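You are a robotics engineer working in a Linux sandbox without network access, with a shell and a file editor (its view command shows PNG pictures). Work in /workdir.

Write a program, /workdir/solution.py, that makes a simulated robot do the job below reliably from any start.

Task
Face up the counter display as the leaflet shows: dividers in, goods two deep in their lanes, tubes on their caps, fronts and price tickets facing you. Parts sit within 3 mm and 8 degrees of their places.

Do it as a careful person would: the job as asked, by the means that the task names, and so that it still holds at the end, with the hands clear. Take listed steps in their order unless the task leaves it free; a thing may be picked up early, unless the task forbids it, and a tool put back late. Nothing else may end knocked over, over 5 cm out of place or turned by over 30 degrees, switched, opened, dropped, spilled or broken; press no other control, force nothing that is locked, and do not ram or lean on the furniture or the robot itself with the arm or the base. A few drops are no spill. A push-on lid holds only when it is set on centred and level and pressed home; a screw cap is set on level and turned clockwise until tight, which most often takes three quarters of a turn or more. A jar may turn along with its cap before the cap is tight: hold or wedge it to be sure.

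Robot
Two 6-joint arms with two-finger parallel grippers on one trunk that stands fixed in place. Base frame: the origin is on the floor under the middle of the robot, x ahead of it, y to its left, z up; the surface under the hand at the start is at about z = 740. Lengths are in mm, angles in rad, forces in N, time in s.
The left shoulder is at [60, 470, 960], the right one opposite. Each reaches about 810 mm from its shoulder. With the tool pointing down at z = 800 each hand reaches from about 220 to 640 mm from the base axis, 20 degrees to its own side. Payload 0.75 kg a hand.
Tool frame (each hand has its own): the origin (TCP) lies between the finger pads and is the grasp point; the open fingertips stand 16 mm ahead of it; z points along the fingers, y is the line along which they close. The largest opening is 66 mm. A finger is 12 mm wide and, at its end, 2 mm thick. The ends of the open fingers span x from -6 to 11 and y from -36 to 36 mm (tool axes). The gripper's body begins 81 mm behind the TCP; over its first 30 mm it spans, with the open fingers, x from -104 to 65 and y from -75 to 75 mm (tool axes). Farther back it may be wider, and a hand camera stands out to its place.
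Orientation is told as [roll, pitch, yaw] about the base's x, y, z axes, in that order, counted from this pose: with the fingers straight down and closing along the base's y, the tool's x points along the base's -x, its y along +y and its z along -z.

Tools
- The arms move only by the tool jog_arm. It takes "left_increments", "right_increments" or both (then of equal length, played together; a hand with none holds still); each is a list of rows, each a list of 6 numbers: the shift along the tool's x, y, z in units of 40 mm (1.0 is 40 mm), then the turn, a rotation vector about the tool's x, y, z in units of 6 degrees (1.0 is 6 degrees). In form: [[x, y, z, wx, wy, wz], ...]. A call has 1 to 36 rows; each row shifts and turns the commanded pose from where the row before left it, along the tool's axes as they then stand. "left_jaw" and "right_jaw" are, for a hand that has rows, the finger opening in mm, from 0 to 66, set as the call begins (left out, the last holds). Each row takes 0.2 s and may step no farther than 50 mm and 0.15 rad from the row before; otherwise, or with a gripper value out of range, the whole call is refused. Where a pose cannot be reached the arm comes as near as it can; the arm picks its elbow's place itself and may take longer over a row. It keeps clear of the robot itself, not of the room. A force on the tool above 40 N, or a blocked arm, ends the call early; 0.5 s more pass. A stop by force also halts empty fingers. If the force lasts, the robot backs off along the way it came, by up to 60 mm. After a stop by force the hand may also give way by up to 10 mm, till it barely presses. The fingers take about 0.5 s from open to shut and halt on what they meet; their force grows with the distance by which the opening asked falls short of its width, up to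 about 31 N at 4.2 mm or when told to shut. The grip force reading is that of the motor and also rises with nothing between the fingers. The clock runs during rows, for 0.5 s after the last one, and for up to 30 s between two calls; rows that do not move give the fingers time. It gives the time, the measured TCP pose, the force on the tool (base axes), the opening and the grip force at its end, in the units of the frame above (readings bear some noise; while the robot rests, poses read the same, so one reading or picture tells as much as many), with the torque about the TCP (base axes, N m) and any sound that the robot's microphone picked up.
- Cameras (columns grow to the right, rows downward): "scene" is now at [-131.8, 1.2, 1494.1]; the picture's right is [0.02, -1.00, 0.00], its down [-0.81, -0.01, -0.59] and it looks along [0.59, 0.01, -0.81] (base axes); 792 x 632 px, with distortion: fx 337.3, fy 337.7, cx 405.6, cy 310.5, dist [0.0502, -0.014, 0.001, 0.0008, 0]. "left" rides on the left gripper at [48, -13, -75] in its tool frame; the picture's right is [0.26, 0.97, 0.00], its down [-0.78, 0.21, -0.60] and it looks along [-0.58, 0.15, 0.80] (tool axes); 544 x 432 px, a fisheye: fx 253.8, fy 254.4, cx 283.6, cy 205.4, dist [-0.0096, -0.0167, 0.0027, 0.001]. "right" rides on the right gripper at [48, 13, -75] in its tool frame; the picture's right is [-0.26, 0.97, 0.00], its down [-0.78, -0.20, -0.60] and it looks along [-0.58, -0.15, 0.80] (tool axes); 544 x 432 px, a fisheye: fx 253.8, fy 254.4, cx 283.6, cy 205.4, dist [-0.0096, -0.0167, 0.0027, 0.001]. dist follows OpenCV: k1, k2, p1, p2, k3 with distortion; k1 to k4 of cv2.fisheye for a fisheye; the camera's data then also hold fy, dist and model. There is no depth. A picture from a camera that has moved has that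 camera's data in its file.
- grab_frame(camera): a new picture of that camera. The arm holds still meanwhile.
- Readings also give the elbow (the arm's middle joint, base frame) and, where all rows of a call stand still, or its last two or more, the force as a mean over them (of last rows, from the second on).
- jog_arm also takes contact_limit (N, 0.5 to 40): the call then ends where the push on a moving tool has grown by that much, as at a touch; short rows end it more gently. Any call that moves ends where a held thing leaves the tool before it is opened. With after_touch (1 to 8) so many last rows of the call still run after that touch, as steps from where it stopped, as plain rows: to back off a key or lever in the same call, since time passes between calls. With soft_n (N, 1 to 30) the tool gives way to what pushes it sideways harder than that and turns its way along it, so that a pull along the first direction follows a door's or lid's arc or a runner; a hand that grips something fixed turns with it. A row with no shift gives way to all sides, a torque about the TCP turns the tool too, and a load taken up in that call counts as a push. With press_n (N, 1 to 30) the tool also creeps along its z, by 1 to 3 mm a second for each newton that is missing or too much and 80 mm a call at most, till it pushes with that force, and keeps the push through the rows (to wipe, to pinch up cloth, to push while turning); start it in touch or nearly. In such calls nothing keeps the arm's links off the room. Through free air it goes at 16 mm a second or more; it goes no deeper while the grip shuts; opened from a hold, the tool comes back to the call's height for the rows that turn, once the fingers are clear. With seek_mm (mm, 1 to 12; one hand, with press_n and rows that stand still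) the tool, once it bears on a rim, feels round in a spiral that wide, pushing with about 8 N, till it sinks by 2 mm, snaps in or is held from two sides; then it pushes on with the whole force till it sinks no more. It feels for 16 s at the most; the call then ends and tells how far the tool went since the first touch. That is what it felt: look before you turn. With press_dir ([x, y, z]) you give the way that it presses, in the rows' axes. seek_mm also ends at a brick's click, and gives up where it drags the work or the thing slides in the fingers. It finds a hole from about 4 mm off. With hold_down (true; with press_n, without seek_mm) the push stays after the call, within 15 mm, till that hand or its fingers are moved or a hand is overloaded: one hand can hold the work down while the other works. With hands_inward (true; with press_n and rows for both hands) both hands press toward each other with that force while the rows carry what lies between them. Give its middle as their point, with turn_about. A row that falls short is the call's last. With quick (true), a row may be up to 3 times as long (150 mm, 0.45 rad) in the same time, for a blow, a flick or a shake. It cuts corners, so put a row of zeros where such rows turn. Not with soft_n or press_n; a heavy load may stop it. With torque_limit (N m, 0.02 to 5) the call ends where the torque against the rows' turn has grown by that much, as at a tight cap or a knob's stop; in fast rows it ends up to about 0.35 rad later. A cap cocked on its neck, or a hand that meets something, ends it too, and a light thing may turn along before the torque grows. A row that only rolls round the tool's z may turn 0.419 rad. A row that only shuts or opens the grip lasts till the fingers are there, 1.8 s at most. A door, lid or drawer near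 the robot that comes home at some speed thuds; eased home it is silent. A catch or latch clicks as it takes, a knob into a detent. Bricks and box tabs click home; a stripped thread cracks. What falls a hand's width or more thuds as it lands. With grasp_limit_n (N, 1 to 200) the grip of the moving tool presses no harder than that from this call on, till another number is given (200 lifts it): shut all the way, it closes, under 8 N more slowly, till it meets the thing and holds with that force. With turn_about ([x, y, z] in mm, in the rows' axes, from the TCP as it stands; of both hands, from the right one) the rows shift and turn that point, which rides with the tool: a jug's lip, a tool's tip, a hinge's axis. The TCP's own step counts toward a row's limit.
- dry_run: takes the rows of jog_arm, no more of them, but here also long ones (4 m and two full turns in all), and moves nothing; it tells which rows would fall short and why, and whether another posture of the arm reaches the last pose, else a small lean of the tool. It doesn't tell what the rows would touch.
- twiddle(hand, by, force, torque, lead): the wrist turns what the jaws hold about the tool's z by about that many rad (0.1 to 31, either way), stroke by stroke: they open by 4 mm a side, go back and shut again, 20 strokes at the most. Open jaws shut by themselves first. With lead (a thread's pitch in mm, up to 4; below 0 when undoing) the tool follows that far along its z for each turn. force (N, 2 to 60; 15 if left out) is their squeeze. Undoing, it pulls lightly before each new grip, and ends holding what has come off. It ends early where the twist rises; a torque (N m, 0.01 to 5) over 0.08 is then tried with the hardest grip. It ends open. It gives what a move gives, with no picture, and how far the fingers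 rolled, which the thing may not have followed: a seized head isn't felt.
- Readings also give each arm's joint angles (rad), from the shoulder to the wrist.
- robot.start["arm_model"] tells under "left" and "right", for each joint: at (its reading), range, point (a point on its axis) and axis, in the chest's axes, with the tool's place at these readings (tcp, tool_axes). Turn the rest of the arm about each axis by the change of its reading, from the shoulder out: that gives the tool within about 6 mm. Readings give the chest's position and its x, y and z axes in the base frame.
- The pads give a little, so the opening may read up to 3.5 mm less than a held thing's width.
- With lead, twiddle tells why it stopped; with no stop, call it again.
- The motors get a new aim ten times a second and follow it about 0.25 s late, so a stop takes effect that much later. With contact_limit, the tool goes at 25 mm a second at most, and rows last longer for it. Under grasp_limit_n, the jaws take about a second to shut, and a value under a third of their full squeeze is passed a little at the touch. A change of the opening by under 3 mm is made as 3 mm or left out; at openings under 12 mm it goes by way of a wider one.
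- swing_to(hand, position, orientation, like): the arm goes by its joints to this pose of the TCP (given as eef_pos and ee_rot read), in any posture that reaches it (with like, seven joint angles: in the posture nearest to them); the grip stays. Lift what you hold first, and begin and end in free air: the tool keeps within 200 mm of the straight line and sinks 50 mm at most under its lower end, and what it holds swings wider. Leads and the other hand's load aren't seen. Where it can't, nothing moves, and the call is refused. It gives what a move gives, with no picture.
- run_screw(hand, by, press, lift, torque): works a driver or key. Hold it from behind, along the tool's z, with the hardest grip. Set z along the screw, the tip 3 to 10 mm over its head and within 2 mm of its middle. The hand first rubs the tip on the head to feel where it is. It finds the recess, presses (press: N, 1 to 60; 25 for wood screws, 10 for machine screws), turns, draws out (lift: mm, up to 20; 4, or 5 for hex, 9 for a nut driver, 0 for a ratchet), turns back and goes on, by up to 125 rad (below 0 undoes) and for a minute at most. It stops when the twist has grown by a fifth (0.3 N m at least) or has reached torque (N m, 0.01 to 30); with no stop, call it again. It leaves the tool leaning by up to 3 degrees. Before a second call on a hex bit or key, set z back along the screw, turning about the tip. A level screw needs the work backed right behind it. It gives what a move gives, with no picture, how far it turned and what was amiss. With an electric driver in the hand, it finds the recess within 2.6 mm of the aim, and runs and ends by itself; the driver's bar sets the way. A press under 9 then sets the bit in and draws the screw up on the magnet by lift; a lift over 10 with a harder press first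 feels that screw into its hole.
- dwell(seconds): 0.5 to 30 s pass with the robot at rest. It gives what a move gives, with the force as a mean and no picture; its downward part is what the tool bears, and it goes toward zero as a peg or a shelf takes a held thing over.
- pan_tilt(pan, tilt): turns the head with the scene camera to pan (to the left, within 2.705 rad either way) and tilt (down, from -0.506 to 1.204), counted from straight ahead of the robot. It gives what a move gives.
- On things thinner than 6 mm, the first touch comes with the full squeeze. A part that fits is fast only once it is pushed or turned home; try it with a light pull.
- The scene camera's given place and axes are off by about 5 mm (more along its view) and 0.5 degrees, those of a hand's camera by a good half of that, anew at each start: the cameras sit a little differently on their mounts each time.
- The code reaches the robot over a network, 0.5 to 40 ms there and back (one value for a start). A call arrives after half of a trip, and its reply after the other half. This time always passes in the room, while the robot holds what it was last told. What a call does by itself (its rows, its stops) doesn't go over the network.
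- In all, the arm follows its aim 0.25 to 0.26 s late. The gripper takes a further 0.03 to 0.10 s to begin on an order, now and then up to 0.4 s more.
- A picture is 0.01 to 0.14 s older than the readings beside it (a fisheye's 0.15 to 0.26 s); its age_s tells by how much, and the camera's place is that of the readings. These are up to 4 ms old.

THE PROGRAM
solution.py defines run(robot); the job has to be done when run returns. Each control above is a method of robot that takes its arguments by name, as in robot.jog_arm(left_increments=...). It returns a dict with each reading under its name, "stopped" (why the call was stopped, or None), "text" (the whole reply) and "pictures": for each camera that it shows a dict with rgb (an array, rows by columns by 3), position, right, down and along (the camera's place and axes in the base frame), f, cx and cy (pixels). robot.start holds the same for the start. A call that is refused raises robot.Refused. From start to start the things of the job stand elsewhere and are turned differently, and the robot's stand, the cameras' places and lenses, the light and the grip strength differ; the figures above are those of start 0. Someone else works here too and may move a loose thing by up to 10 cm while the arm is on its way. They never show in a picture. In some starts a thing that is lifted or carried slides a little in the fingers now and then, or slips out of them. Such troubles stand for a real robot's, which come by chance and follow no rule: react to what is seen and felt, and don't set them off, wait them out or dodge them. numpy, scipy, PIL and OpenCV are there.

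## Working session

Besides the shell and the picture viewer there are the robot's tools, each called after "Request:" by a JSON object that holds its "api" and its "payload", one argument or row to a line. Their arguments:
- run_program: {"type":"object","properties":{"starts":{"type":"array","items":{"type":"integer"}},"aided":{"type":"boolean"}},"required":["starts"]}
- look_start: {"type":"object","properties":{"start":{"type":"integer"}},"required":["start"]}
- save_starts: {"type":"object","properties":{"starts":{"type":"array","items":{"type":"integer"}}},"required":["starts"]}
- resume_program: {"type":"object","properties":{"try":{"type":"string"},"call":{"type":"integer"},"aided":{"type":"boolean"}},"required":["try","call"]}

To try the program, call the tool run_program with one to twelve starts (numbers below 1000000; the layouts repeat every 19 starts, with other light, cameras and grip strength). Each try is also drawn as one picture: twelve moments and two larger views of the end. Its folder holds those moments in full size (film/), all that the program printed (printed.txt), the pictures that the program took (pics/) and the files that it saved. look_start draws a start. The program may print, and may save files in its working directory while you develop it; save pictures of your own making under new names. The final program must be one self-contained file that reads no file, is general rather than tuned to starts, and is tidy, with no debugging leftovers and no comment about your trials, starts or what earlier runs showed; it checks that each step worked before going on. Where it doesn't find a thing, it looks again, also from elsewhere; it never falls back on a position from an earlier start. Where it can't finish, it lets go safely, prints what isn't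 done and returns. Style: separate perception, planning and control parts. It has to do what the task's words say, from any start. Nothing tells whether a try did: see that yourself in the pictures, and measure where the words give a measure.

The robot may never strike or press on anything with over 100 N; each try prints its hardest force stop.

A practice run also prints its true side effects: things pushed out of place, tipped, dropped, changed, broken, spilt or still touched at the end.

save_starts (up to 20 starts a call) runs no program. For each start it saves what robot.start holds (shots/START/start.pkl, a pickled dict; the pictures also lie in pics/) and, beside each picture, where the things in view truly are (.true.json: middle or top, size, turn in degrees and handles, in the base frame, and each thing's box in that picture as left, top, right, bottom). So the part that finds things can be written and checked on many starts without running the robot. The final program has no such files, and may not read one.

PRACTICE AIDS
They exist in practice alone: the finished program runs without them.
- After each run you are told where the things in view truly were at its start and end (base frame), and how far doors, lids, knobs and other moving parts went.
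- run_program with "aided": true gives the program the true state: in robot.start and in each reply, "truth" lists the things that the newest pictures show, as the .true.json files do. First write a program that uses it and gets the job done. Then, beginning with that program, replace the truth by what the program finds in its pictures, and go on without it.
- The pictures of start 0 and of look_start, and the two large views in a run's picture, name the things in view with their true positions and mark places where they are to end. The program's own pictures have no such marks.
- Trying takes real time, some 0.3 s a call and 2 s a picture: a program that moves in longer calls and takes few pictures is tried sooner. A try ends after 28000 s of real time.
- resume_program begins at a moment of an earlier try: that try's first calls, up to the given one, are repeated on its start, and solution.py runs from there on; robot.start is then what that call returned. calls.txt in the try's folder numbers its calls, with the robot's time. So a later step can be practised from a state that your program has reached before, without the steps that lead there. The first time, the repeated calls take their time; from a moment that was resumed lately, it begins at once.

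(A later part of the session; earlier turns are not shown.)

```bash
cd /workdir && wc -l src/*.py && cat src/j_job.py
```

```text
   276 src/a_geometry.py
   141 src/b_models.py
   335 src/b_things.py
   289 src/c_vision.py
   114 src/c_watch.py
   263 src/d_belief.py
   215 src/d_finder.py
   101 src/e_paths.py
   402 src/f_plans.py
   210 src/g_arm.py
   137 src/h_rig.py
   271 src/i_carry.py
   124 src/j_job.py
  2878 total


# ======================================================================
# The job
# ======================================================================

STEPS = sorted({place.step for place in PLACES})
MOST_HOPS = 70
TOLERANCES = (1.6, 1.65, 1.75, 1.85, 2.0, 2.2, 2.7)
SIDE_VIEWS = (((140, 0, 60), 300, -0.7), ((140, 0, 60), 300, 0.7))
FRONT_VIEWS = (((165, 80, 60), 250, 0.0), ((165, -80, 60), 250, 0.0))


class Job:
    """The leaflet's steps, one after another.

    astray lists the things that have to be set into their places anew, and attempts each place as often as it was
    filled. drifts tells, by place, arm and width of the grip, how far goods ended from where they were aimed.
    """

    def __init__(self, robot):
        self.rig = Rig(robot)
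        self.scene, self.planner = self.rig.scene, self.rig.planner
        self.astray, self.attempts, self.drifts, self.hops = [], [], defaultdict(list), 0

    def empty_places(self, step):
        return [place for place in PLACES if place.step <= step and all(thing.place is not place for thing in self.scene.things)]

    def open_jobs(self, step):
        """Pairs of a thing and a place, for the earliest step with empty places."""
        empty = self.empty_places(step)
        return [(thing, place) for place in empty if place.step == empty[0].step for thing in self.scene.things
                if thing.kind is place.kind and thing.place is None and not (thing.missing or thing.has_fallen)]

    def next_hop(self, step):
        for thing in self.scene.things:
            hop = thing.has_fallen and self.planner.stand_up(thing)
            if hop:
                return hop
        while self.astray:
            thing = self.astray[0]
            hop = thing.place and self.planner.next_hop([(thing, thing.place)])
            if thing.place and thing.kind in TICKETS and not hop:
                hop = self.planner.nudge(thing)
            if not hop or hop.thing is thing:
                self.astray.pop(0)
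            if hop:
                return hop
        jobs = self.open_jobs(step)
        return self.planner.next_hop(jobs) if jobs else None

    def judge(self, thing, lenient=False):
        """Mark a placed thing that sits badly: less strictly the more often its place has been filled, and at last not at all."""
        attempts = self.attempts.count(thing.place)
        tolerance = TOLERANCES[-1 if lenient else min(attempts, len(TOLERANCES) - 1)]
        if thing not in self.astray and attempts <= len(TOLERANCES) and not self.scene.sits_well(thing, tolerance):
            self.astray.append(thing)

    def carry_out(self, hop):
        """Make a hop, allowing for how goods drifted when set there like that before, and judge how the thing sits."""
        thing, drifts = hop.thing, self.drifts[hop.place, hop.source.arm, round(hop.grasp.width)]
        drift = sum(drifts, np.zeros(3)) / (len(drifts) + 0.7)
        self.hops += 1
        try:
            Carry(self.rig, hop, drift).run()
        except Trouble as trouble:
            print(f"Trying anew, for {trouble}.")
        if thing.has_fallen:
            self.planner.shunned.append(hop.target)
        if thing.place:
            self.judge(thing)
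            self.attempts.append(thing.place)
            if thing.kind in GOODS and thing.place is hop.place:
                drifts.append(np.clip(self.scene.offset(thing)[:3, 3] + drift, -3, 3) * [1, 1, 0])

    def fill(self, step):
        """Carry things until the places of a step are filled, or no way is found."""
        while self.hops < MOST_HOPS:
            self.rig.find_all()
            hop = self.next_hop(step)
            if hop is None:
                break
            self.carry_out(hop)

    def check(self, step):
        """Look at the display from two sides, at a new row also from the front; tells whether all that is due sits well."""
        placed = [thing for thing in self.scene.things if thing.place]
        new_row = any(place.step == step and place.kind in GOODS for place in PLACES)
        looks = [self.rig.inspect(transform(self.scene.display.pose, point), distance, azimuth)
                 for point, distance, azimuth in SIDE_VIEWS + new_row * FRONT_VIEWS]
        for thing in placed:
            if max((seen[thing] for seen in looks if thing in seen), default=1) < BARELY_SEEN and thing.place.step == step:
                thing.doubt()
            if thing.place:
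                self.judge(thing, lenient=thing.place.step < step)
        return not self.astray and not self.empty_places(step)

    def work(self):
        self.rig.survey()
        for step in STEPS:
            for _ in range(3):
                self.fill(step)
                if self.check(step):
                    break
                for thing in self.scene.things:
                    thing.looks = 0
            if self.empty_places(step):
                return

    def report(self):
        faults = [f"{place.name} has no {place.kind.name}" for place in self.empty_places(STEPS[-1])]
        faults += [f"the {thing.kind.name} in {thing.place.name} is out of line"
                   for thing in self.scene.things if thing.place and not self.scene.sits_well(thing)]
        print("Not done: " + "; ".join(faults) + "." if faults else "The display is faced up.")


def run(robot):
    job = Job(robot)
    for part in (job.work, job.rig.park):
        try:
            part()
        except Trouble as trouble:
            print(f"Giving up, for {trouble}.")
    job.report()
```

```bash
cd /workdir && cat src/i_carry.py
```

```text
# ======================================================================
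# Control: picking and placing
# ======================================================================

APPROACH, HOVER, FIRM = 12.0, 3.5, 3.0
MOST_SLIDE, MOST_LAG = 11.0, 20.0
EMPTY_GAP = 1.0
PUSH_GAP, PUSH_HEIGHT = 16.0, 42.0
PUSH_TIP, PULL_TIP, MOST_LEAN = -3.0, -10.0, 1.7


class Carry:
    """One hop, carried out. Whatever happens, it ends with the hand empty and drawn back.

    visit is the end of the hop that is being worked on, goal is where the thing is to be let go, slack is the
    arm's strain in free air just above there, and watcher is the other hand's sense while that looks on.
    drift is how far goods are expected to end from where they are aimed at their place.
    """

    def __init__(self, rig, hop, drift):
        self.rig, self.scene, self.hop, self.drift = rig, rig.scene, hop, drift
        self.arm, self.thing = rig.arms[hop.source.arm.hand], hop.thing
        self.visit, self.goal, self.slack, self.watcher = hop.source, None, 0.0, None
        self.gap = WIDE_OPEN if hop.source.twist else hop.grasp.gap
        self.missing = [thing.missing for thing in self.scene.things]

    @property
    def holds(self):
        return self.thing.carrier is not None and self.arm.gap > EMPTY_GAP

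    @property
    def foot(self):
        return self.thing.local[:3, 3]

    def run(self):
        source = self.hop.source
        way_back = replace(self.hop, place=self.thing.place, target=replace(source, pose=source.pose @ standing(0, 0, 0, source.twist)))
        try:
            self.approach()
            if self.hop.nudges:
                self.nudge()
            else:
                self.pick()
                self.deliver(self.hop)
        except Trouble as trouble:
            self.rig.planner.shunned.append(self.visit)
            if self.holds and not isinstance(trouble, (Slipped, Stalled)):
                with suppress(Trouble):
                    self.deliver(way_back)
            self.let_go()
            raise

    def deliver(self, hop):
        """Take the thing to a hop's target and put it down; the rest of the way is planned anew whenever it has slid."""
        for _ in range(3):
            onward, grip = self.rig.planner.onward(hop, self.arm.q), inverse(self.thing.local)
            if onward is None:
                self.visit = hop.target
                raise Trouble(f"there is nowhere to put the {self.thing.kind.name}")
            self.visit, gate = onward.target, onward.target.postures[GATE]
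            if self.watcher is None or np.abs(gate - self.arm.q).max() > 0.2:
                self.watcher = None
                self.rig.go(self.arm, gate)
                self.watcher = self.rig.post_watcher(self.arm, self.thing, self.visit)
                self.look()
            if np.linalg.norm(difference(inverse(self.thing.local), grip) * np.repeat([1, 100], 3)) < 3:
                break
        self.put(onward.place)

    def let_go(self):
        """Set down what the hand still holds right where it is, note where it may be, and draw back."""
        arm, thing = self.arm, self.thing
        with suppress(Trouble):
            self.slack = arm.strain()
            while self.holds and self.pressure() < 2 * FIRM and thing.spot[2] > self.scene.table.pose[2, 3] - 15:
                arm.slide(shifted(arm.pose, -12 * UP))
        if thing.carrier is not None:
            near = [visit.pose for visit in (self.hop.source, self.visit) if np.linalg.norm(visit.pose[:2, 3] - thing.pose[:2, 3]) < 30]
            ground = near[0][2, 3] if near else self.scene.table.pose[2, 3]
            self.scene.leave(thing, arm.sense, standing(*thing.pose[:2, 3], ground, yaw_of(thing.pose)), None)
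            thing.doubt()
        elif thing.kind in TICKETS:
            thing.doubt()
        if EMPTY_GAP < arm.gap < self.hop.grasp.gap - 3:
            with suppress(Trouble):
                arm.set_jaw(self.hop.grasp.gap)
        self.rig.withdraw(arm)

    def look(self):
        """Look with the hand's own camera, which sees too little of a held thing to find it anew, and with the watcher's."""
        thing = self.thing
        self.rig.look(self.arm.sense, suspect=thing if self.watcher is thing.carrier is None else None)
        if self.watcher:
            if thing.carrier:
                self.scene.belief.loosen(thing, 0.7 * freedom(thing))
            self.rig.look(self.watcher, suspect=thing, only=True)

    def confirm(self):
        """Look whether the thing still stands where the hop begins, and nothing has come into the way or gone astray."""
        self.look()
        moved = difference(self.thing.pose, self.visit.pose)
        if self.thing.missing or np.linalg.norm(moved[:3]) > 8 or np.linalg.norm(moved[3:]) > 0.17:
            raise Trouble(f"the {self.thing.kind.name} has moved")
        if any(thing.missing and not missing for thing, missing in zip(self.scene.things, self.missing)):
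            raise Trouble("something has been moved")
        line = self.arm.model.line(self.arm.q, self.grasp_pose())
        if line is None or self.rig.mover(self.arm, but=[self.thing]).clearance(line).min() < 1:
            raise Trouble(f"something is in the way to the {self.thing.kind.name}")

    def grasp_pose(self, back=0.0):
        return self.thing.pose @ self.hop.source.grip @ pose(None, (0, 0, -back))

    def approach(self):
        """Bring the open fingers around the thing."""
        arm = self.arm
        if arm.gap > self.gap + 2:
            arm.set_jaw(self.gap)
        self.rig.go(arm, self.hop.source.postures[OUTSIDE])
        arm.open(self.gap)
        self.rig.look(self.rig.head)
        self.confirm()
        arm.slide(self.grasp_pose(36))
        self.confirm()
        arm.trim(self.grasp_pose(36), TCP, 2.0, tries=3)
        arm.slide(self.grasp_pose())
        arm.trim(self.grasp_pose(), TCP, 1.3, tries=3)

    def pick(self):
        arm, thing, grasp, source = self.arm, self.thing, self.hop.grasp, self.hop.source
        arm.set_jaw(0)
        if arm.gap < EMPTY_GAP or abs(arm.gap - grasp.width) > 5:
            thing.doubt()
            arm.set_jaw(self.gap)
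            raise Trouble(f"the fingers did not close on the {thing.kind.name}")
        self.scene.take(thing, arm.sense, grasp, source.twist)
        above, gate = stations(arm.pose, source.lift)[[ABOVE, GATE]]
        arm.slide(above)
        if arm.pose[2, 3] < above[2, 3] - MOST_LAG:
            arm.aim = None
            raise Stalled(f"the {thing.kind.name} does not come off the ground")
        arm.slide(gate)

    def holding_pose(self, up, back=0.0):
        """The tool's pose at which the thing, as it sits in the fingers, is so high over its goal and so far behind it."""
        return shifted(self.goal.pose, up * UP + back * self.goal.pose[:3, 0]) @ inverse(self.thing.local)

    def height(self):
        return self.thing.pose[2, 3] - self.goal.pose[2, 3]

    def most_height(self):
        """How high the corner of the thing's foot is that is farthest over its goal."""
        points = self.thing.shape.points
        points = points[points[:, 2] < 0.1]
        return (transform(self.thing.pose, points) - transform(self.goal.pose, points))[:, 2].max()

    def pressure(self):
        """By how many mm the arm's aim lies below what the thing rests on."""
        return self.arm.strain() - self.slack

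    def descend(self, up):
        """Bring the thing to a height over its goal, if the hand has room for that."""
        arm = self.arm
        line = arm.model.line(arm.q, self.holding_pose(up))
        if line is None or replace(self.rig.mover(arm), load=None).clearance(line[-1])[0] < 0:
            raise Trouble(f"the {self.thing.kind.name} has slid too far in the fingers")
        arm.slide(self.holding_pose(up), step=4)

    def touch_down(self):
        """Lower the thing with the shoulder until it rests on something."""
        for _ in range(5):
            self.arm.lower(max(self.height(), 1) + FIRM + 1, self.foot)
            if self.pressure() > FIRM:
                return
        raise Trouble(f"the {self.thing.kind.name} meets no ground")

    def hover(self, up):
        """Hold the thing just over a height above its goal, so that the shoulder alone can lower it there."""
        arm = self.arm
        for _ in range(4):
            if self.pressure() > FIRM and self.height() < up + HOVER + 2:
                arm.lower(self.height() - up - HOVER - self.pressure(), self.foot)
            arm.trim(self.holding_pose(up), self.foot, 0.7, HOVER)
            self.look()
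            if np.linalg.norm(arm.miss(self.holding_pose(up), self.foot, HOVER)[0]) < 1:
                break

    def set_down(self, exactly):
        """Stand the thing on its goal. With no one watching, the first touch tells how far it has slid in the fingers."""
        arm, thing = self.arm, self.thing
        self.descend(HOVER)
        if not (exactly and self.watcher):
            self.touch_down()
            thing.local = inverse(arm.pose) @ shifted(thing.pose, -min(self.height(), MOST_SLIDE) * UP)
        for _ in range(3 * exactly):
            self.hover(0)
            self.touch_down()
            if np.linalg.norm(thing.pose[:2, 3] - self.goal.pose[:2, 3]) < 1.2:
                break
        if exactly and self.height() > MOST_SLIDE / 2:
            raise Trouble(f"the {thing.kind.name} comes to rest too high")

    def insert(self, depth):
        """Lower the thing so deep into a groove or slot, with both its ends."""
        arm, thing = self.arm, self.thing
        for _ in range(5):
            self.descend(depth + HOVER)
            self.hover(depth)
            arm.lower(self.height() - depth + 3, self.foot)
            arm.slide(self.goal.pose @ pose(None, -2.5 * UP) @ inverse(thing.local), step=2.5)
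            self.look()
            if self.most_height() < depth * (0.5 if self.watcher else 0.7):
                return
            arm.lower(self.height() - depth - HOVER - max(self.pressure(), 0) - 3, self.foot)
        raise Trouble(f"the {thing.kind.name} does not go in")

    def put(self, place):
        arm, thing, visit = self.arm, self.thing, self.visit
        self.goal = Body(thing.shape, visit.pose @ pose(None, -self.drift * bool(place)))
        self.goal.hand_over(self.scene.display)
        depth, setback = sunk_depth(self.goal.local[:3, 3]), place.setback if place else 0.0
        try:
            arm.slide(self.holding_pose(visit.lift, setback), self.holding_pose(depth + APPROACH, setback))
            self.slack = arm.strain()
            self.look()
            if depth:
                self.insert(depth)
            else:
                self.set_down(place is not None)
        except Trouble as trouble:
            if self.holds and not isinstance(trouble, Slipped):
                arm.slide(*stations(arm.pose, visit.lift - max(self.height(), 0))[[ABOVE, GATE]])
            raise
        rest = self.goal.pose if depth else shifted(self.goal.pose, (thing.pose - self.goal.pose)[:3, 3] * [1, 1, 0])
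        self.scene.leave(thing, arm.sense, rest, place)
        if place and thing.kind in TICKETS:
            self.straighten()
        else:
            arm.set_jaw(self.hop.grasp.gap)
        self.draw_back()

    def draw_back(self):
        for _ in range(2):
            self.arm.slide(self.arm.pose @ pose(None, (0, 0, -STANDOFF / 2)))
            self.look()

    def nudge(self):
        self.watcher = self.rig.post_watcher(self.arm, self.thing, self.visit)
        self.look()
        self.straighten()
        self.draw_back()

    def straighten(self):
        """Push a leaning ticket upright with the near fingertip, so that it drops into its slot; the far one can pull it back."""
        arm, thing, scene = self.arm, self.thing, self.scene
        arm.set_jaw(PUSH_GAP)
        for extra in (0.0, 0.7, 1.4, 2.1):
            if scene.sits_well(thing, MOST_LEAN):
                break
            seat, way = scene.where(thing.place), -1 if scene.lean(thing) > MOST_LEAN else 1
            tip, run_up = np.array([(PUSH_TIP if way > 0 else PULL_TIP) + way * extra, 0, PUSH_HEIGHT]), 2.5 * way * seat[:3, 0]
            tools = seat @ pose(turn_y(-PUSH_LEANS), tip) @ pose(None, (PUSH_GAP / 2, 0, -TICKET_PINCH_Z)) @ self.hop.grasp.pose
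            start = self.rig.mover(arm, but=[thing]).roomiest(arm.q, shifted(tools, -run_up))
            if start is None:
                raise Trouble(f"the {thing.kind.name} cannot be pushed upright")
            arm.slide(start, step=3)
            tool = shifted(start, run_up)
            arm.trim(tool, transform(inverse(tool) @ seat, tip), 1.2, tries=4)
            scene.settle(thing, seat, 2)
            self.look()
```

```bash
cd /workdir && cat src/c_vision.py src/c_watch.py
```

```text
# ======================================================================
# Perception: cameras and edge tracking
# ======================================================================

MODEL_ERROR = 0.4
OPPONENT = np.array([[1 / 3, 1 / 3, 1 / 3], [1.0, -1.0, 0.0], [0.6, 0.6, -1.2]], np.float32)


class View:
    """A picture with its lens and the pose of its camera."""

    def __init__(self, picture):
        self.rgb = picture["rgb"].astype(np.float32)
        self.fisheye = picture["model"] == "fisheye"
        self.focal = np.array([picture["f"], picture["fy"]])
        self.middle = np.array([picture["cx"], picture["cy"]])
        self.dist = np.array(picture["dist"], float)
        u, _, vt = np.linalg.svd(np.c_[picture["right"], picture["down"], picture["along"]])
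        self.pose = pose(u @ vt, picture["position"])
        self.gain = np.ones(3)

    def distort(self, xy):
        k, r2 = self.dist, np.sum(xy * xy, -1, keepdims=True)
        if self.fisheye:
            return xy * (1 + r2 * (k[0] + r2 * (k[1] + r2 * (k[2] + r2 * k[3]))))
        r2 = np.minimum(r2, 3.0)
        cross = 2 * xy[..., :1] * xy[..., 1:]
        return (xy * (1 + r2 * (k[0] + r2 * (k[1] + r2 * k[4])))
                + cross * k[[2, 3]] + (r2 + 2 * xy * xy) * k[[3, 2]])

    def pixels(self, points, camera=None):
        camera = self.pose if camera is None else camera
        local = (np.asarray(points, float) - camera[:3, 3]) @ camera[:3, :3]
        if self.fisheye:
            r = np.linalg.norm(local[..., :2], axis=-1, keepdims=True) + 1e-9
            xy = local[..., :2] / r * np.arctan2(r, local[..., 2:])
        else:
            xy = local[..., :2] / np.maximum(local[..., 2:], 1.0)
        return self.distort(xy) * self.focal + self.middle

    def rays(self, pixels):
        seen = (np.asarray(pixels, float) - self.middle) / self.focal
        xy = seen.copy()
        for _ in range(6):
            xy += seen - self.distort(xy)
        if self.fisheye:
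            r = np.linalg.norm(xy, axis=-1, keepdims=True) + 1e-9
            local = np.concatenate([xy / r * np.sin(r), np.cos(r)], -1)
        else:
            local = unit(np.concatenate([xy, np.ones_like(xy[..., :1])], -1))
        return local @ self.pose[:3, :3].T

    def shows(self, pixels, margin=4):
        size = np.array(self.rgb.shape[1::-1]) - 1
        inside = np.all((pixels > margin) & (pixels < size - margin), -1)
        if self.fisheye:
            inside &= np.linalg.norm(pixels - self.middle, axis=-1) < IMAGE_CIRCLE - margin
        return inside

    def sample(self, pixels):
        """Balanced colours at any array of pixel positions."""
        flat = np.asarray(pixels, np.float32).reshape(len(pixels), -1, 2)
        parts = [cv2.remap(self.rgb, flat[i:i + 30000], None, cv2.INTER_LINEAR, borderMode=cv2.BORDER_REPLICATE)
                 for i in range(0, len(flat), 30000)]
        return np.concatenate(parts).reshape(np.shape(pixels)[:-1] + (3,)) * self.gain.astype(np.float32)

    @cached_property
    def gradients(self):
        smooth = cv2.GaussianBlur(self.rgb, (0, 0), 1.5)
        return np.dstack([cv2.Sobel(smooth, -1, 1, 0), cv2.Sobel(smooth, -1, 0, 1)]) / 2

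    def grid(self, step):
        rows, columns = np.mgrid[step // 2:self.rgb.shape[0]:step, step // 2:self.rgb.shape[1]:step]
        return np.stack([columns, rows], -1).astype(float)


def lit(paint, upward):
    """A paint's colour on faces whose normals point so far upward."""
    return paint * (0.6 + 0.4 * np.clip(upward, -0.5, 1))[..., None]


def render(view, bodies, pixels):
    """Depth, expected colour and body index (-1 for none) at a list of pixels."""
    rays, eye = view.rays(pixels), view.pose[:3, 3]
    depth, colour = np.full(len(rays), np.inf), np.tile(WALL_COLOUR, (len(rays), 1))
    owner = np.full(len(rays), -1)
    for index, body in enumerate(bodies):
        rotation = body.pose[:3, :3]
        found, paint, normal = body.shape.cast((eye - body.pose[:3, 3]) @ rotation, rays @ rotation)
        nearer = found < depth
        depth[nearer], colour[nearer], owner[nearer] = found[nearer], lit(paint[nearer], normal[nearer] @ rotation[2]), index
    return depth, colour, owner


def balance(view, bodies):
    """Set the view's colour gains so that its light surfaces look as the models say."""
    pixels = view.grid(16).reshape(-1, 2)
    pixels = pixels[view.shows(pixels)]
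    _, expected, owner = render(view, bodies, pixels)
    view.gain = np.ones(3)
    seen = view.sample(pixels) + 1
    light = (owner >= 0) & (expected.min(1) > 150) & (seen.min(1) > 50)
    if light.sum() > 8:
        view.gain = np.median(expected[light] / seen[light], 0)


@dataclass
class Edges:
    """Points on a body's visible edges, with the colour step expected across each."""
    body: Body
    points: np.ndarray
    pixels: np.ndarray
    normals: np.ndarray
    steps: np.ndarray
    noise: np.ndarray
    found: np.ndarray = None
    weight: np.ndarray = None


def expected_edges(view, body, bodies, only_prints=False):
    """Sample the edges of one body that the view should show, but none with another body's edge close beside it."""
    eye, spacing = transform(inverse(body.pose), view.pose[:3, 3]), 2.5 if only_prints else 5.0
    ends = np.vstack([body.shape.marks] + [s.points[s.outline(eye)] for s in body.shape.solids if s.tracked and not only_prints])
    length = np.linalg.norm(np.diff(view.pixels(transform(body.pose, ends)), axis=1)[:, 0], axis=1)
    count = np.diff(np.floor(np.cumsum(np.r_[0, np.minimum(length, 700)]) / spacing)).astype(int)
    edge = np.repeat(np.arange(len(ends)), count)
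    part = (np.arange(len(edge)) - np.repeat(np.cumsum(count) - count, count) + 0.5) / count[edge]
    run = ends[edge, 1] - ends[edge, 0]
    points = ends[edge, 0] + run * part[:, None]
    pixels = view.pixels(transform(body.pose, points))
    along = unit(view.pixels(transform(body.pose, points + 0.1 * unit(run))) - pixels)
    normals = along[:, ::-1] * [-1, 1]
    index = np.flatnonzero(view.shows(pixels, 6))
    distance = np.linalg.norm(points[index] - eye, axis=1)
    beside = np.clip(3 * view.focal[0] / distance, 2, 7)
    offsets = np.array(np.broadcast_arrays(-1.2, 1.2, -0.05, 0.05, -beside, beside))
    depth, colour, owner = render(view, bodies, (pixels[index] + offsets[..., None] * normals[index]).reshape(-1, 2))
    depth, colour, own = depth.reshape(6, -1), colour.reshape(6, -1, 3) @ OPPONENT.T, owner.reshape(6, -1) == bodies.index(body)
    steps = colour[1] - colour[0]
    crisp = (np.linalg.norm(colour[3] - colour[2], axis=1) > 8) | (edge[index] < len(body.shape.marks))
    rivalled = (np.linalg.norm(colour[4:] - colour[:2], axis=2) > 18) & ~(own[4:] & own[:2])
    good = (crisp & ~rivalled.any(0) & (depth[2:4].max(0) > distance - 0.8) & (depth[:2].min(0) > distance - 25)
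            & (np.linalg.norm(steps, axis=1) > 10))
    index = index[good]
    noise = np.hypot(1.0, MODEL_ERROR * view.focal[0] / distance[good])
    return Edges(body, points[index], pixels[index], normals[index], steps[good], noise)


def edge_response(view, edges, reach):
    """Offsets across the edges, and at each the strength of a colour step of the expected kind."""
    offsets = np.arange(-int(2 * reach) - 3, int(2 * reach) + 4) / 2
    across = edges.pixels[:, None] + offsets[:, None] * edges.normals[:, None]
    along = edges.normals[:, None, ::-1] * [1, -1]
    profile = sum(view.sample(across + t * along) for t in (-2, -1, 0, 1, 2)) @ OPPONENT.T / 5
    step = profile[:, 4:] - profile[:, :-4]
    wanted = np.broadcast_to(edges.steps[:, None], step.shape).copy()
    unsure = np.abs(edges.steps[:, 0]) < 0.5 * np.linalg.norm(edges.steps[:, 1:], axis=1) + 30
    wanted[unsure, :, 0] = np.sign(step[unsure, :, 0]) * np.maximum(np.abs(wanted[unsure, :, 0]), 20)
    return offsets[2:-2], np.maximum(np.sum(step * unit(wanted), -1), 0)


def match_edges(view, edges, reach):
    """Find for each edge point the likeliest colour step within its reach."""
    if not len(edges.points):
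        edges.found, edges.weight = edges.pixels, np.zeros(0)
        return
    offsets, strength = edge_response(view, edges, reach.max())
    inner = strength[:, 1:-1]
    enough = 0.35 * np.linalg.norm(edges.steps, axis=1, keepdims=True) + 6
    peak = (inner >= strength[:, :-2]) & (inner > strength[:, 2:])
    far = np.abs(offsets[1:-1]) / reach[:, None]
    merit = peak * (far <= 1) * np.tanh(inner / enough) * np.exp(-0.5 * far ** 2)
    best, rows = merit.argmax(1) + 1, np.arange(len(merit))
    before, top, after = (strength[rows, best + k] for k in (-1, 0, 1))
    fine = np.clip(0.25 * (after - before) / (2 * top - before - after + 1e-6), -0.25, 0.25)
    edges.found = edges.pixels + (offsets[best] + fine)[:, None] * edges.normals
    edges.weight = (merit.max(1) > 0) * np.clip((top - 4) / enough[:, 0], 0, 1)


def edge_merit(view, pixels, normals, steps):
    """How well edges would lie on real ones, for each of several trial sets of their pixels."""
    at = np.clip(np.rint(pixels), 0, np.array(view.rgb.shape[1::-1]) - 1).astype(int)
    filters = ((normals[:, :, None] * (unit(steps) @ OPPONENT * view.gain)[:, None, :]).reshape(-1, 6)).astype(np.float32)
    strength = np.einsum("snk,nk->sn", view.gradients[at[..., 1], at[..., 0]], filters)
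    size = np.linalg.norm(steps, axis=1)
    return np.clip(strength / (0.4 * size + 10), -0.3, 1) @ np.minimum(size, 60)


def print_evidence(view, body, bodies):
    """How much speaks for a body's prints being where they are expected; negative if they are not there."""
    edges = expected_edges(view, body, bodies, only_prints=True)
    shifts = corners((-1.5, 0, 1.5), (-1.5, 0, 1.5), (0,))[:, None, :2]
    best = edge_merit(view, edges.pixels + shifts, edges.normals, edges.steps).max()
    return best - 0.5 * np.minimum(np.linalg.norm(edges.steps, axis=1), 60).sum()


def top_rises(view, body, bodies, trials):
    """By which of the trial heights each end of a blade's top edge lies higher than expected; None if the view cannot tell."""
    edges, half = expected_edges(view, body, bodies), body.shape.points[:, 0].max()
    per_mm = np.sum((view.pixels(transform(body.pose, edges.points + UP)) - edges.pixels) * edges.normals, 1)
    top = np.flatnonzero((edges.points[:, 2] > body.shape.points[:, 2].max() - 0.5) & (np.abs(per_mm) > 0.4)
                         & (np.linalg.norm(edges.steps, axis=1) > 50))
    if len(top) < 8 or np.ptp(edges.points[top, 0]) < half:
        return None
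    offsets, strength = edge_response(view, edges, np.abs(per_mm[top]).max() * np.abs(trials).max())
    ends = np.array(list(itertools.product(trials, repeat=2)))
    merit = sum(np.interp(per_mm[i] * ends @ (1 + np.array([-1, 1]) * edges.points[i, 0] / half) / 2, offsets, strength[i])
                for i in top)
    return ends[np.argmax(merit)] if merit.max() > 0.3 * np.linalg.norm(edges.steps[top], axis=1).sum() else None


def best_shift(view, edge_sets, reach):
    """The shift in the picture that lays the expected edges best on real ones."""
    shifts = np.stack(np.meshgrid(*[np.arange(-reach, reach + 1, 2.0)] * 2), -1).reshape(-1, 2)
    parts = [np.vstack([getattr(e, k) for e in edge_sets]) for k in ("pixels", "normals", "steps")]
    pixels, normals, steps = (part[::1 + len(part) // 300] for part in parts)
    merit = edge_merit(view, pixels + shifts[:, None], normals, steps)
    return shifts[np.argmax(merit * (1 - 0.15 * np.sum(shifts ** 2, 1) / reach ** 2))]


def likely_steps(view, edges, modes, count=4):
    """A few unlike mixes of some ways to move a body that lay its edges well on real ones, found by random trials."""
    body, keep = edges.body, slice(None, None, 1 + len(edges.points) // 200)
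    steps = np.random.default_rng(0).uniform(-1, 1, (5000, 6)) @ modes.T
    poses = pose(Rotation.from_rotvec(steps[:, 3:]).as_matrix() @ body.local[:3, :3], body.local[:3, 3] + steps[:, :3])
    points = transform(body.pose @ inverse(body.local) @ poses, edges.points[keep])
    merit = edge_merit(view, view.pixels(points), edges.normals[keep], edges.steps[keep])
    for _ in range(count):
        best = np.argmax(merit)
        merit[np.linalg.norm(points - points[best], axis=2).mean(1) < 3.5] = -np.inf
        yield steps[best]


@dataclass
class Fit:
    """What an alignment found: its unknowns, their covariance and how well each body fits."""
    x: np.ndarray
    covariance: np.ndarray
    support: dict
    count: dict


def align(sightings, place, covariance, search=0, doubts=(2.0, 1.0, 0.5, 0.2, 0.0)):
    """Fit unknowns x, of mean zero and the given covariance, so that the models' edges lie on the pictures'.

    sightings: (view, bodies to track, all bodies in that view) for each picture.
    place(x) sets the poses of the views and bodies. Each round looks for edges within so many standard
    deviations as its doubt says. With search, a shift of up to so many pixels is sought first.
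    """
    prior, probe = np.linalg.inv(covariance), 1e-3 * np.sqrt(np.diag(covariance))
    x = np.zeros(len(prior))

    def across(values):
        place(values)
        return np.concatenate([np.sum(view.pixels(transform(e.body.pose, e.points)) * e.normals, 1) for view, e in sets])

    for doubt in ((None,) if search else ()) + tuple(doubts):
        place(x)
        sets = [(view, expected_edges(view, body, bodies)) for view, tracked, bodies in sightings for body in tracked]
        ends = np.cumsum([len(e.points) for _, e in sets])[:-1]
        here = across(x)
        slopes = np.stack([(across(x + p * d) - here) / p for p, d in zip(probe, np.eye(len(x)))], 1)
        noise = np.concatenate([e.noise for _, e in sets])
        if doubt is None:
            reach = np.full(len(noise), 10.0)
            for view, _, _ in sightings:
                own = [e for v, e in sets if v is view]
                shift = best_shift(view, own, search)
                for edges in own:
                    edges.found, edges.weight = edges.pixels + shift, np.ones(len(edges.pixels))
        else:
            reach = 2 * noise + doubt * np.minimum(np.sqrt(np.sum(slopes @ covariance * slopes, 1)), 12)
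            for (view, edges), part in zip(sets, np.split(reach, ends)):
                match_edges(view, edges, part)
        weight = np.concatenate([e.weight for _, e in sets])
        error = here - np.concatenate([np.sum(e.found * e.normals, 1) for _, e in sets])
        for width in (0.8, 0.6, 0.45, 0.35, 0.3):
            trust = weight / (1 + (error / (width * reach)) ** 2) ** 2 / (0.6 * reach) ** 2
            information = slopes.T @ (slopes * trust[:, None]) + prior
            step = -np.linalg.solve(information, slopes.T @ (trust * error) + prior @ x)
            x, error = x + step, error + slopes @ step
    place(x)
    support, count = {}, {}
    for (_, edges), good in zip(sets, np.split(weight * (np.abs(error) < 1.2 * noise), ends)):
        support[edges.body] = support.get(edges.body, 0) + good.sum()
        count[edges.body] = count.get(edges.body, 0) + len(good)
    return Fit(x, np.linalg.inv(information), {b: support[b] / max(count[b], 1) for b in count}, count)


# ======================================================================
# Perception: searching a picture by colour
# ======================================================================

SURPRISE, MOTLEY = 9.0, 3.5


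def tints(colours):
    """Brightness and a hue vector, such that shade changes mostly the first."""
    opponent = (colours @ OPPONENT.T).astype(np.float32)
    return np.concatenate([np.log(opponent[..., :1] + 30), opponent[..., 1:] / (opponent[..., :1] + 50)], -1)


def mismatch(seen, expected):
    """How unlike two tints are, in squared tolerances; a hue may be much paler or deeper than expected."""
    strength = np.hypot(expected[..., 1], expected[..., 2]) + 1e-6
    off = seen - expected
    along = (off[..., 1] * expected[..., 1] + off[..., 2] * expected[..., 2]) / strength
    across = (off[..., 1] * expected[..., 2] - off[..., 2] * expected[..., 1]) / strength
    return (off[..., 0] / 0.2) ** 2 + (along / (0.025 + 0.3 * strength)) ** 2 + (across / (0.022 + 0.08 * strength)) ** 2


def most_surprise(shape):
    return MOTLEY if shape.motley else SURPRISE


@dataclass
class Sighting:
    """The best pose of a shape for each way of turning it, and how much of the picture each would explain."""
    poses: np.ndarray
    gains: np.ndarray
    quality: float
    share: float

    @property
    def pose(self):
        return self.poses.reshape(-1, 4, 4)[np.argmax(self.gains)]


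class Search:
    """A picture read against the bodies that are known, to find what else it shows."""

    def __init__(self, view):
        self.view, self.layers = view, {}
        self.grid = view.grid(2) - 0.5
        self.bodies = self.depth = self.surprise = None

    @cached_property
    def seen(self):
        return tints(self.view.rgb * self.view.gain)

    @cached_property
    def rays(self):
        return self.view.rays(self.grid.reshape(-1, 2))

    @cached_property
    def inside(self):
        return self.view.shows(self.view.grid(1), 2)

    def layer(self, body):
        key = body, body.pose.tobytes()
        if key not in self.layers:
            eye, rotation = self.view.pose[:3, 3], body.pose[:3, :3]
            depth, paint, normal = body.shape.cast((eye - body.pose[:3, 3]) @ rotation, self.rays @ rotation)
            hit = np.flatnonzero(np.isfinite(depth))
            self.layers[key] = hit, depth[hit], lit(paint[hit], normal[hit] @ rotation[2])
        return self.layers[key]

    def against(self, bodies):
        """Note how far away these bodies are at each pixel, and how badly they explain its colour."""
        self.bodies, count = bodies, len(self.rays)
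        depth, colour, most = np.full(count, 1e4), np.tile(WALL_COLOUR, (count, 1)), np.full(count, MOTLEY)
        for body in bodies:
            hit, far, paint = self.layer(body)
            nearer = far < depth[hit]
            hit = hit[nearer]
            depth[hit], colour[hit], most[hit] = far[nearer], paint[nearer], most_surprise(body.shape)

        def image(values, method):
            small = values.reshape(*self.grid.shape[:2], -1).astype(np.float32)
            return cv2.resize(small, self.inside.shape[::-1], interpolation=method)
        self.depth = image(depth, cv2.INTER_NEAREST) * self.inside
        self.surprise = np.minimum(mismatch(self.seen, tints(image(colour, cv2.INTER_LINEAR))), image(most, cv2.INTER_NEAREST))
        return self

    def lookup(self, points):
        """The pixels of points, and whether they are in plain view."""
        column, row = np.moveaxis(np.clip(np.rint(self.view.pixels(points)), 0, np.array(self.inside.shape[::-1]) - 1).astype(int), -1, 0)
        return (row, column), self.depth[row, column] > np.linalg.norm(points - self.view.pose[:3, 3], axis=-1) - 12

    def score(self, shape, poses, count):
        """For each pose: how much better the picture is explained with the shape there, and its area in view, and in all."""
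        points, normals, paint, area = shape.swatches
        points, normals = transform(poses, points[:count]), normals[:count] @ np.swapaxes(poses[..., :3, :3], -1, -2)
        weight = np.maximum(np.sum(normals * unit(self.view.pose[:3, 3] - points), -1), 0) * area / points.shape[-2]
        at, shown = self.lookup(points)
        gain = self.surprise[at] - np.minimum(mismatch(self.seen[at], tints(lit(paint[:count], normals[..., 2]))), most_surprise(shape))
        return np.sum(weight * shown * gain, -1), np.sum(weight * shown, -1), np.sum(weight, -1)

    def locate(self, shape, spots, ways, step):
        """Where a shape fits best, given spots on a grid of that step and the ways in which it may rest on a spot."""
        turned = ways.reshape(-1, 4, 4)
        for trials, count, keep in ((turned[::min(1 + len(turned) // 12, 3)], 80, 25), (turned, 200, 1)):
            gains = np.array([self.score(shape, shifted(trial, spots), count)[0] for trial in trials])
            spots = spots[np.argsort(-gains.max(0))[:keep]] if keep > 1 else spots[gains.argmax(1)]
        poses = shifted(turned, spots)
        for size in (0.6 * step, 0.3 * step, 0.15 * step):
            poses = shifted(poses[:, None], corners((-size, 0, size), (-size, 0, size), (0,)))
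            poses = poses[np.arange(len(poses)), self.score(shape, poses, 700)[0].argmax(1)]
        gains, shown, whole = self.score(shape, poses, 2500)
        best = np.argmax(gains)
        return Sighting(poses.reshape(ways.shape), gains.reshape(ways.shape[:-2]), gains[best] / max(shown[best], 1), shown[best] / whole[best])
```

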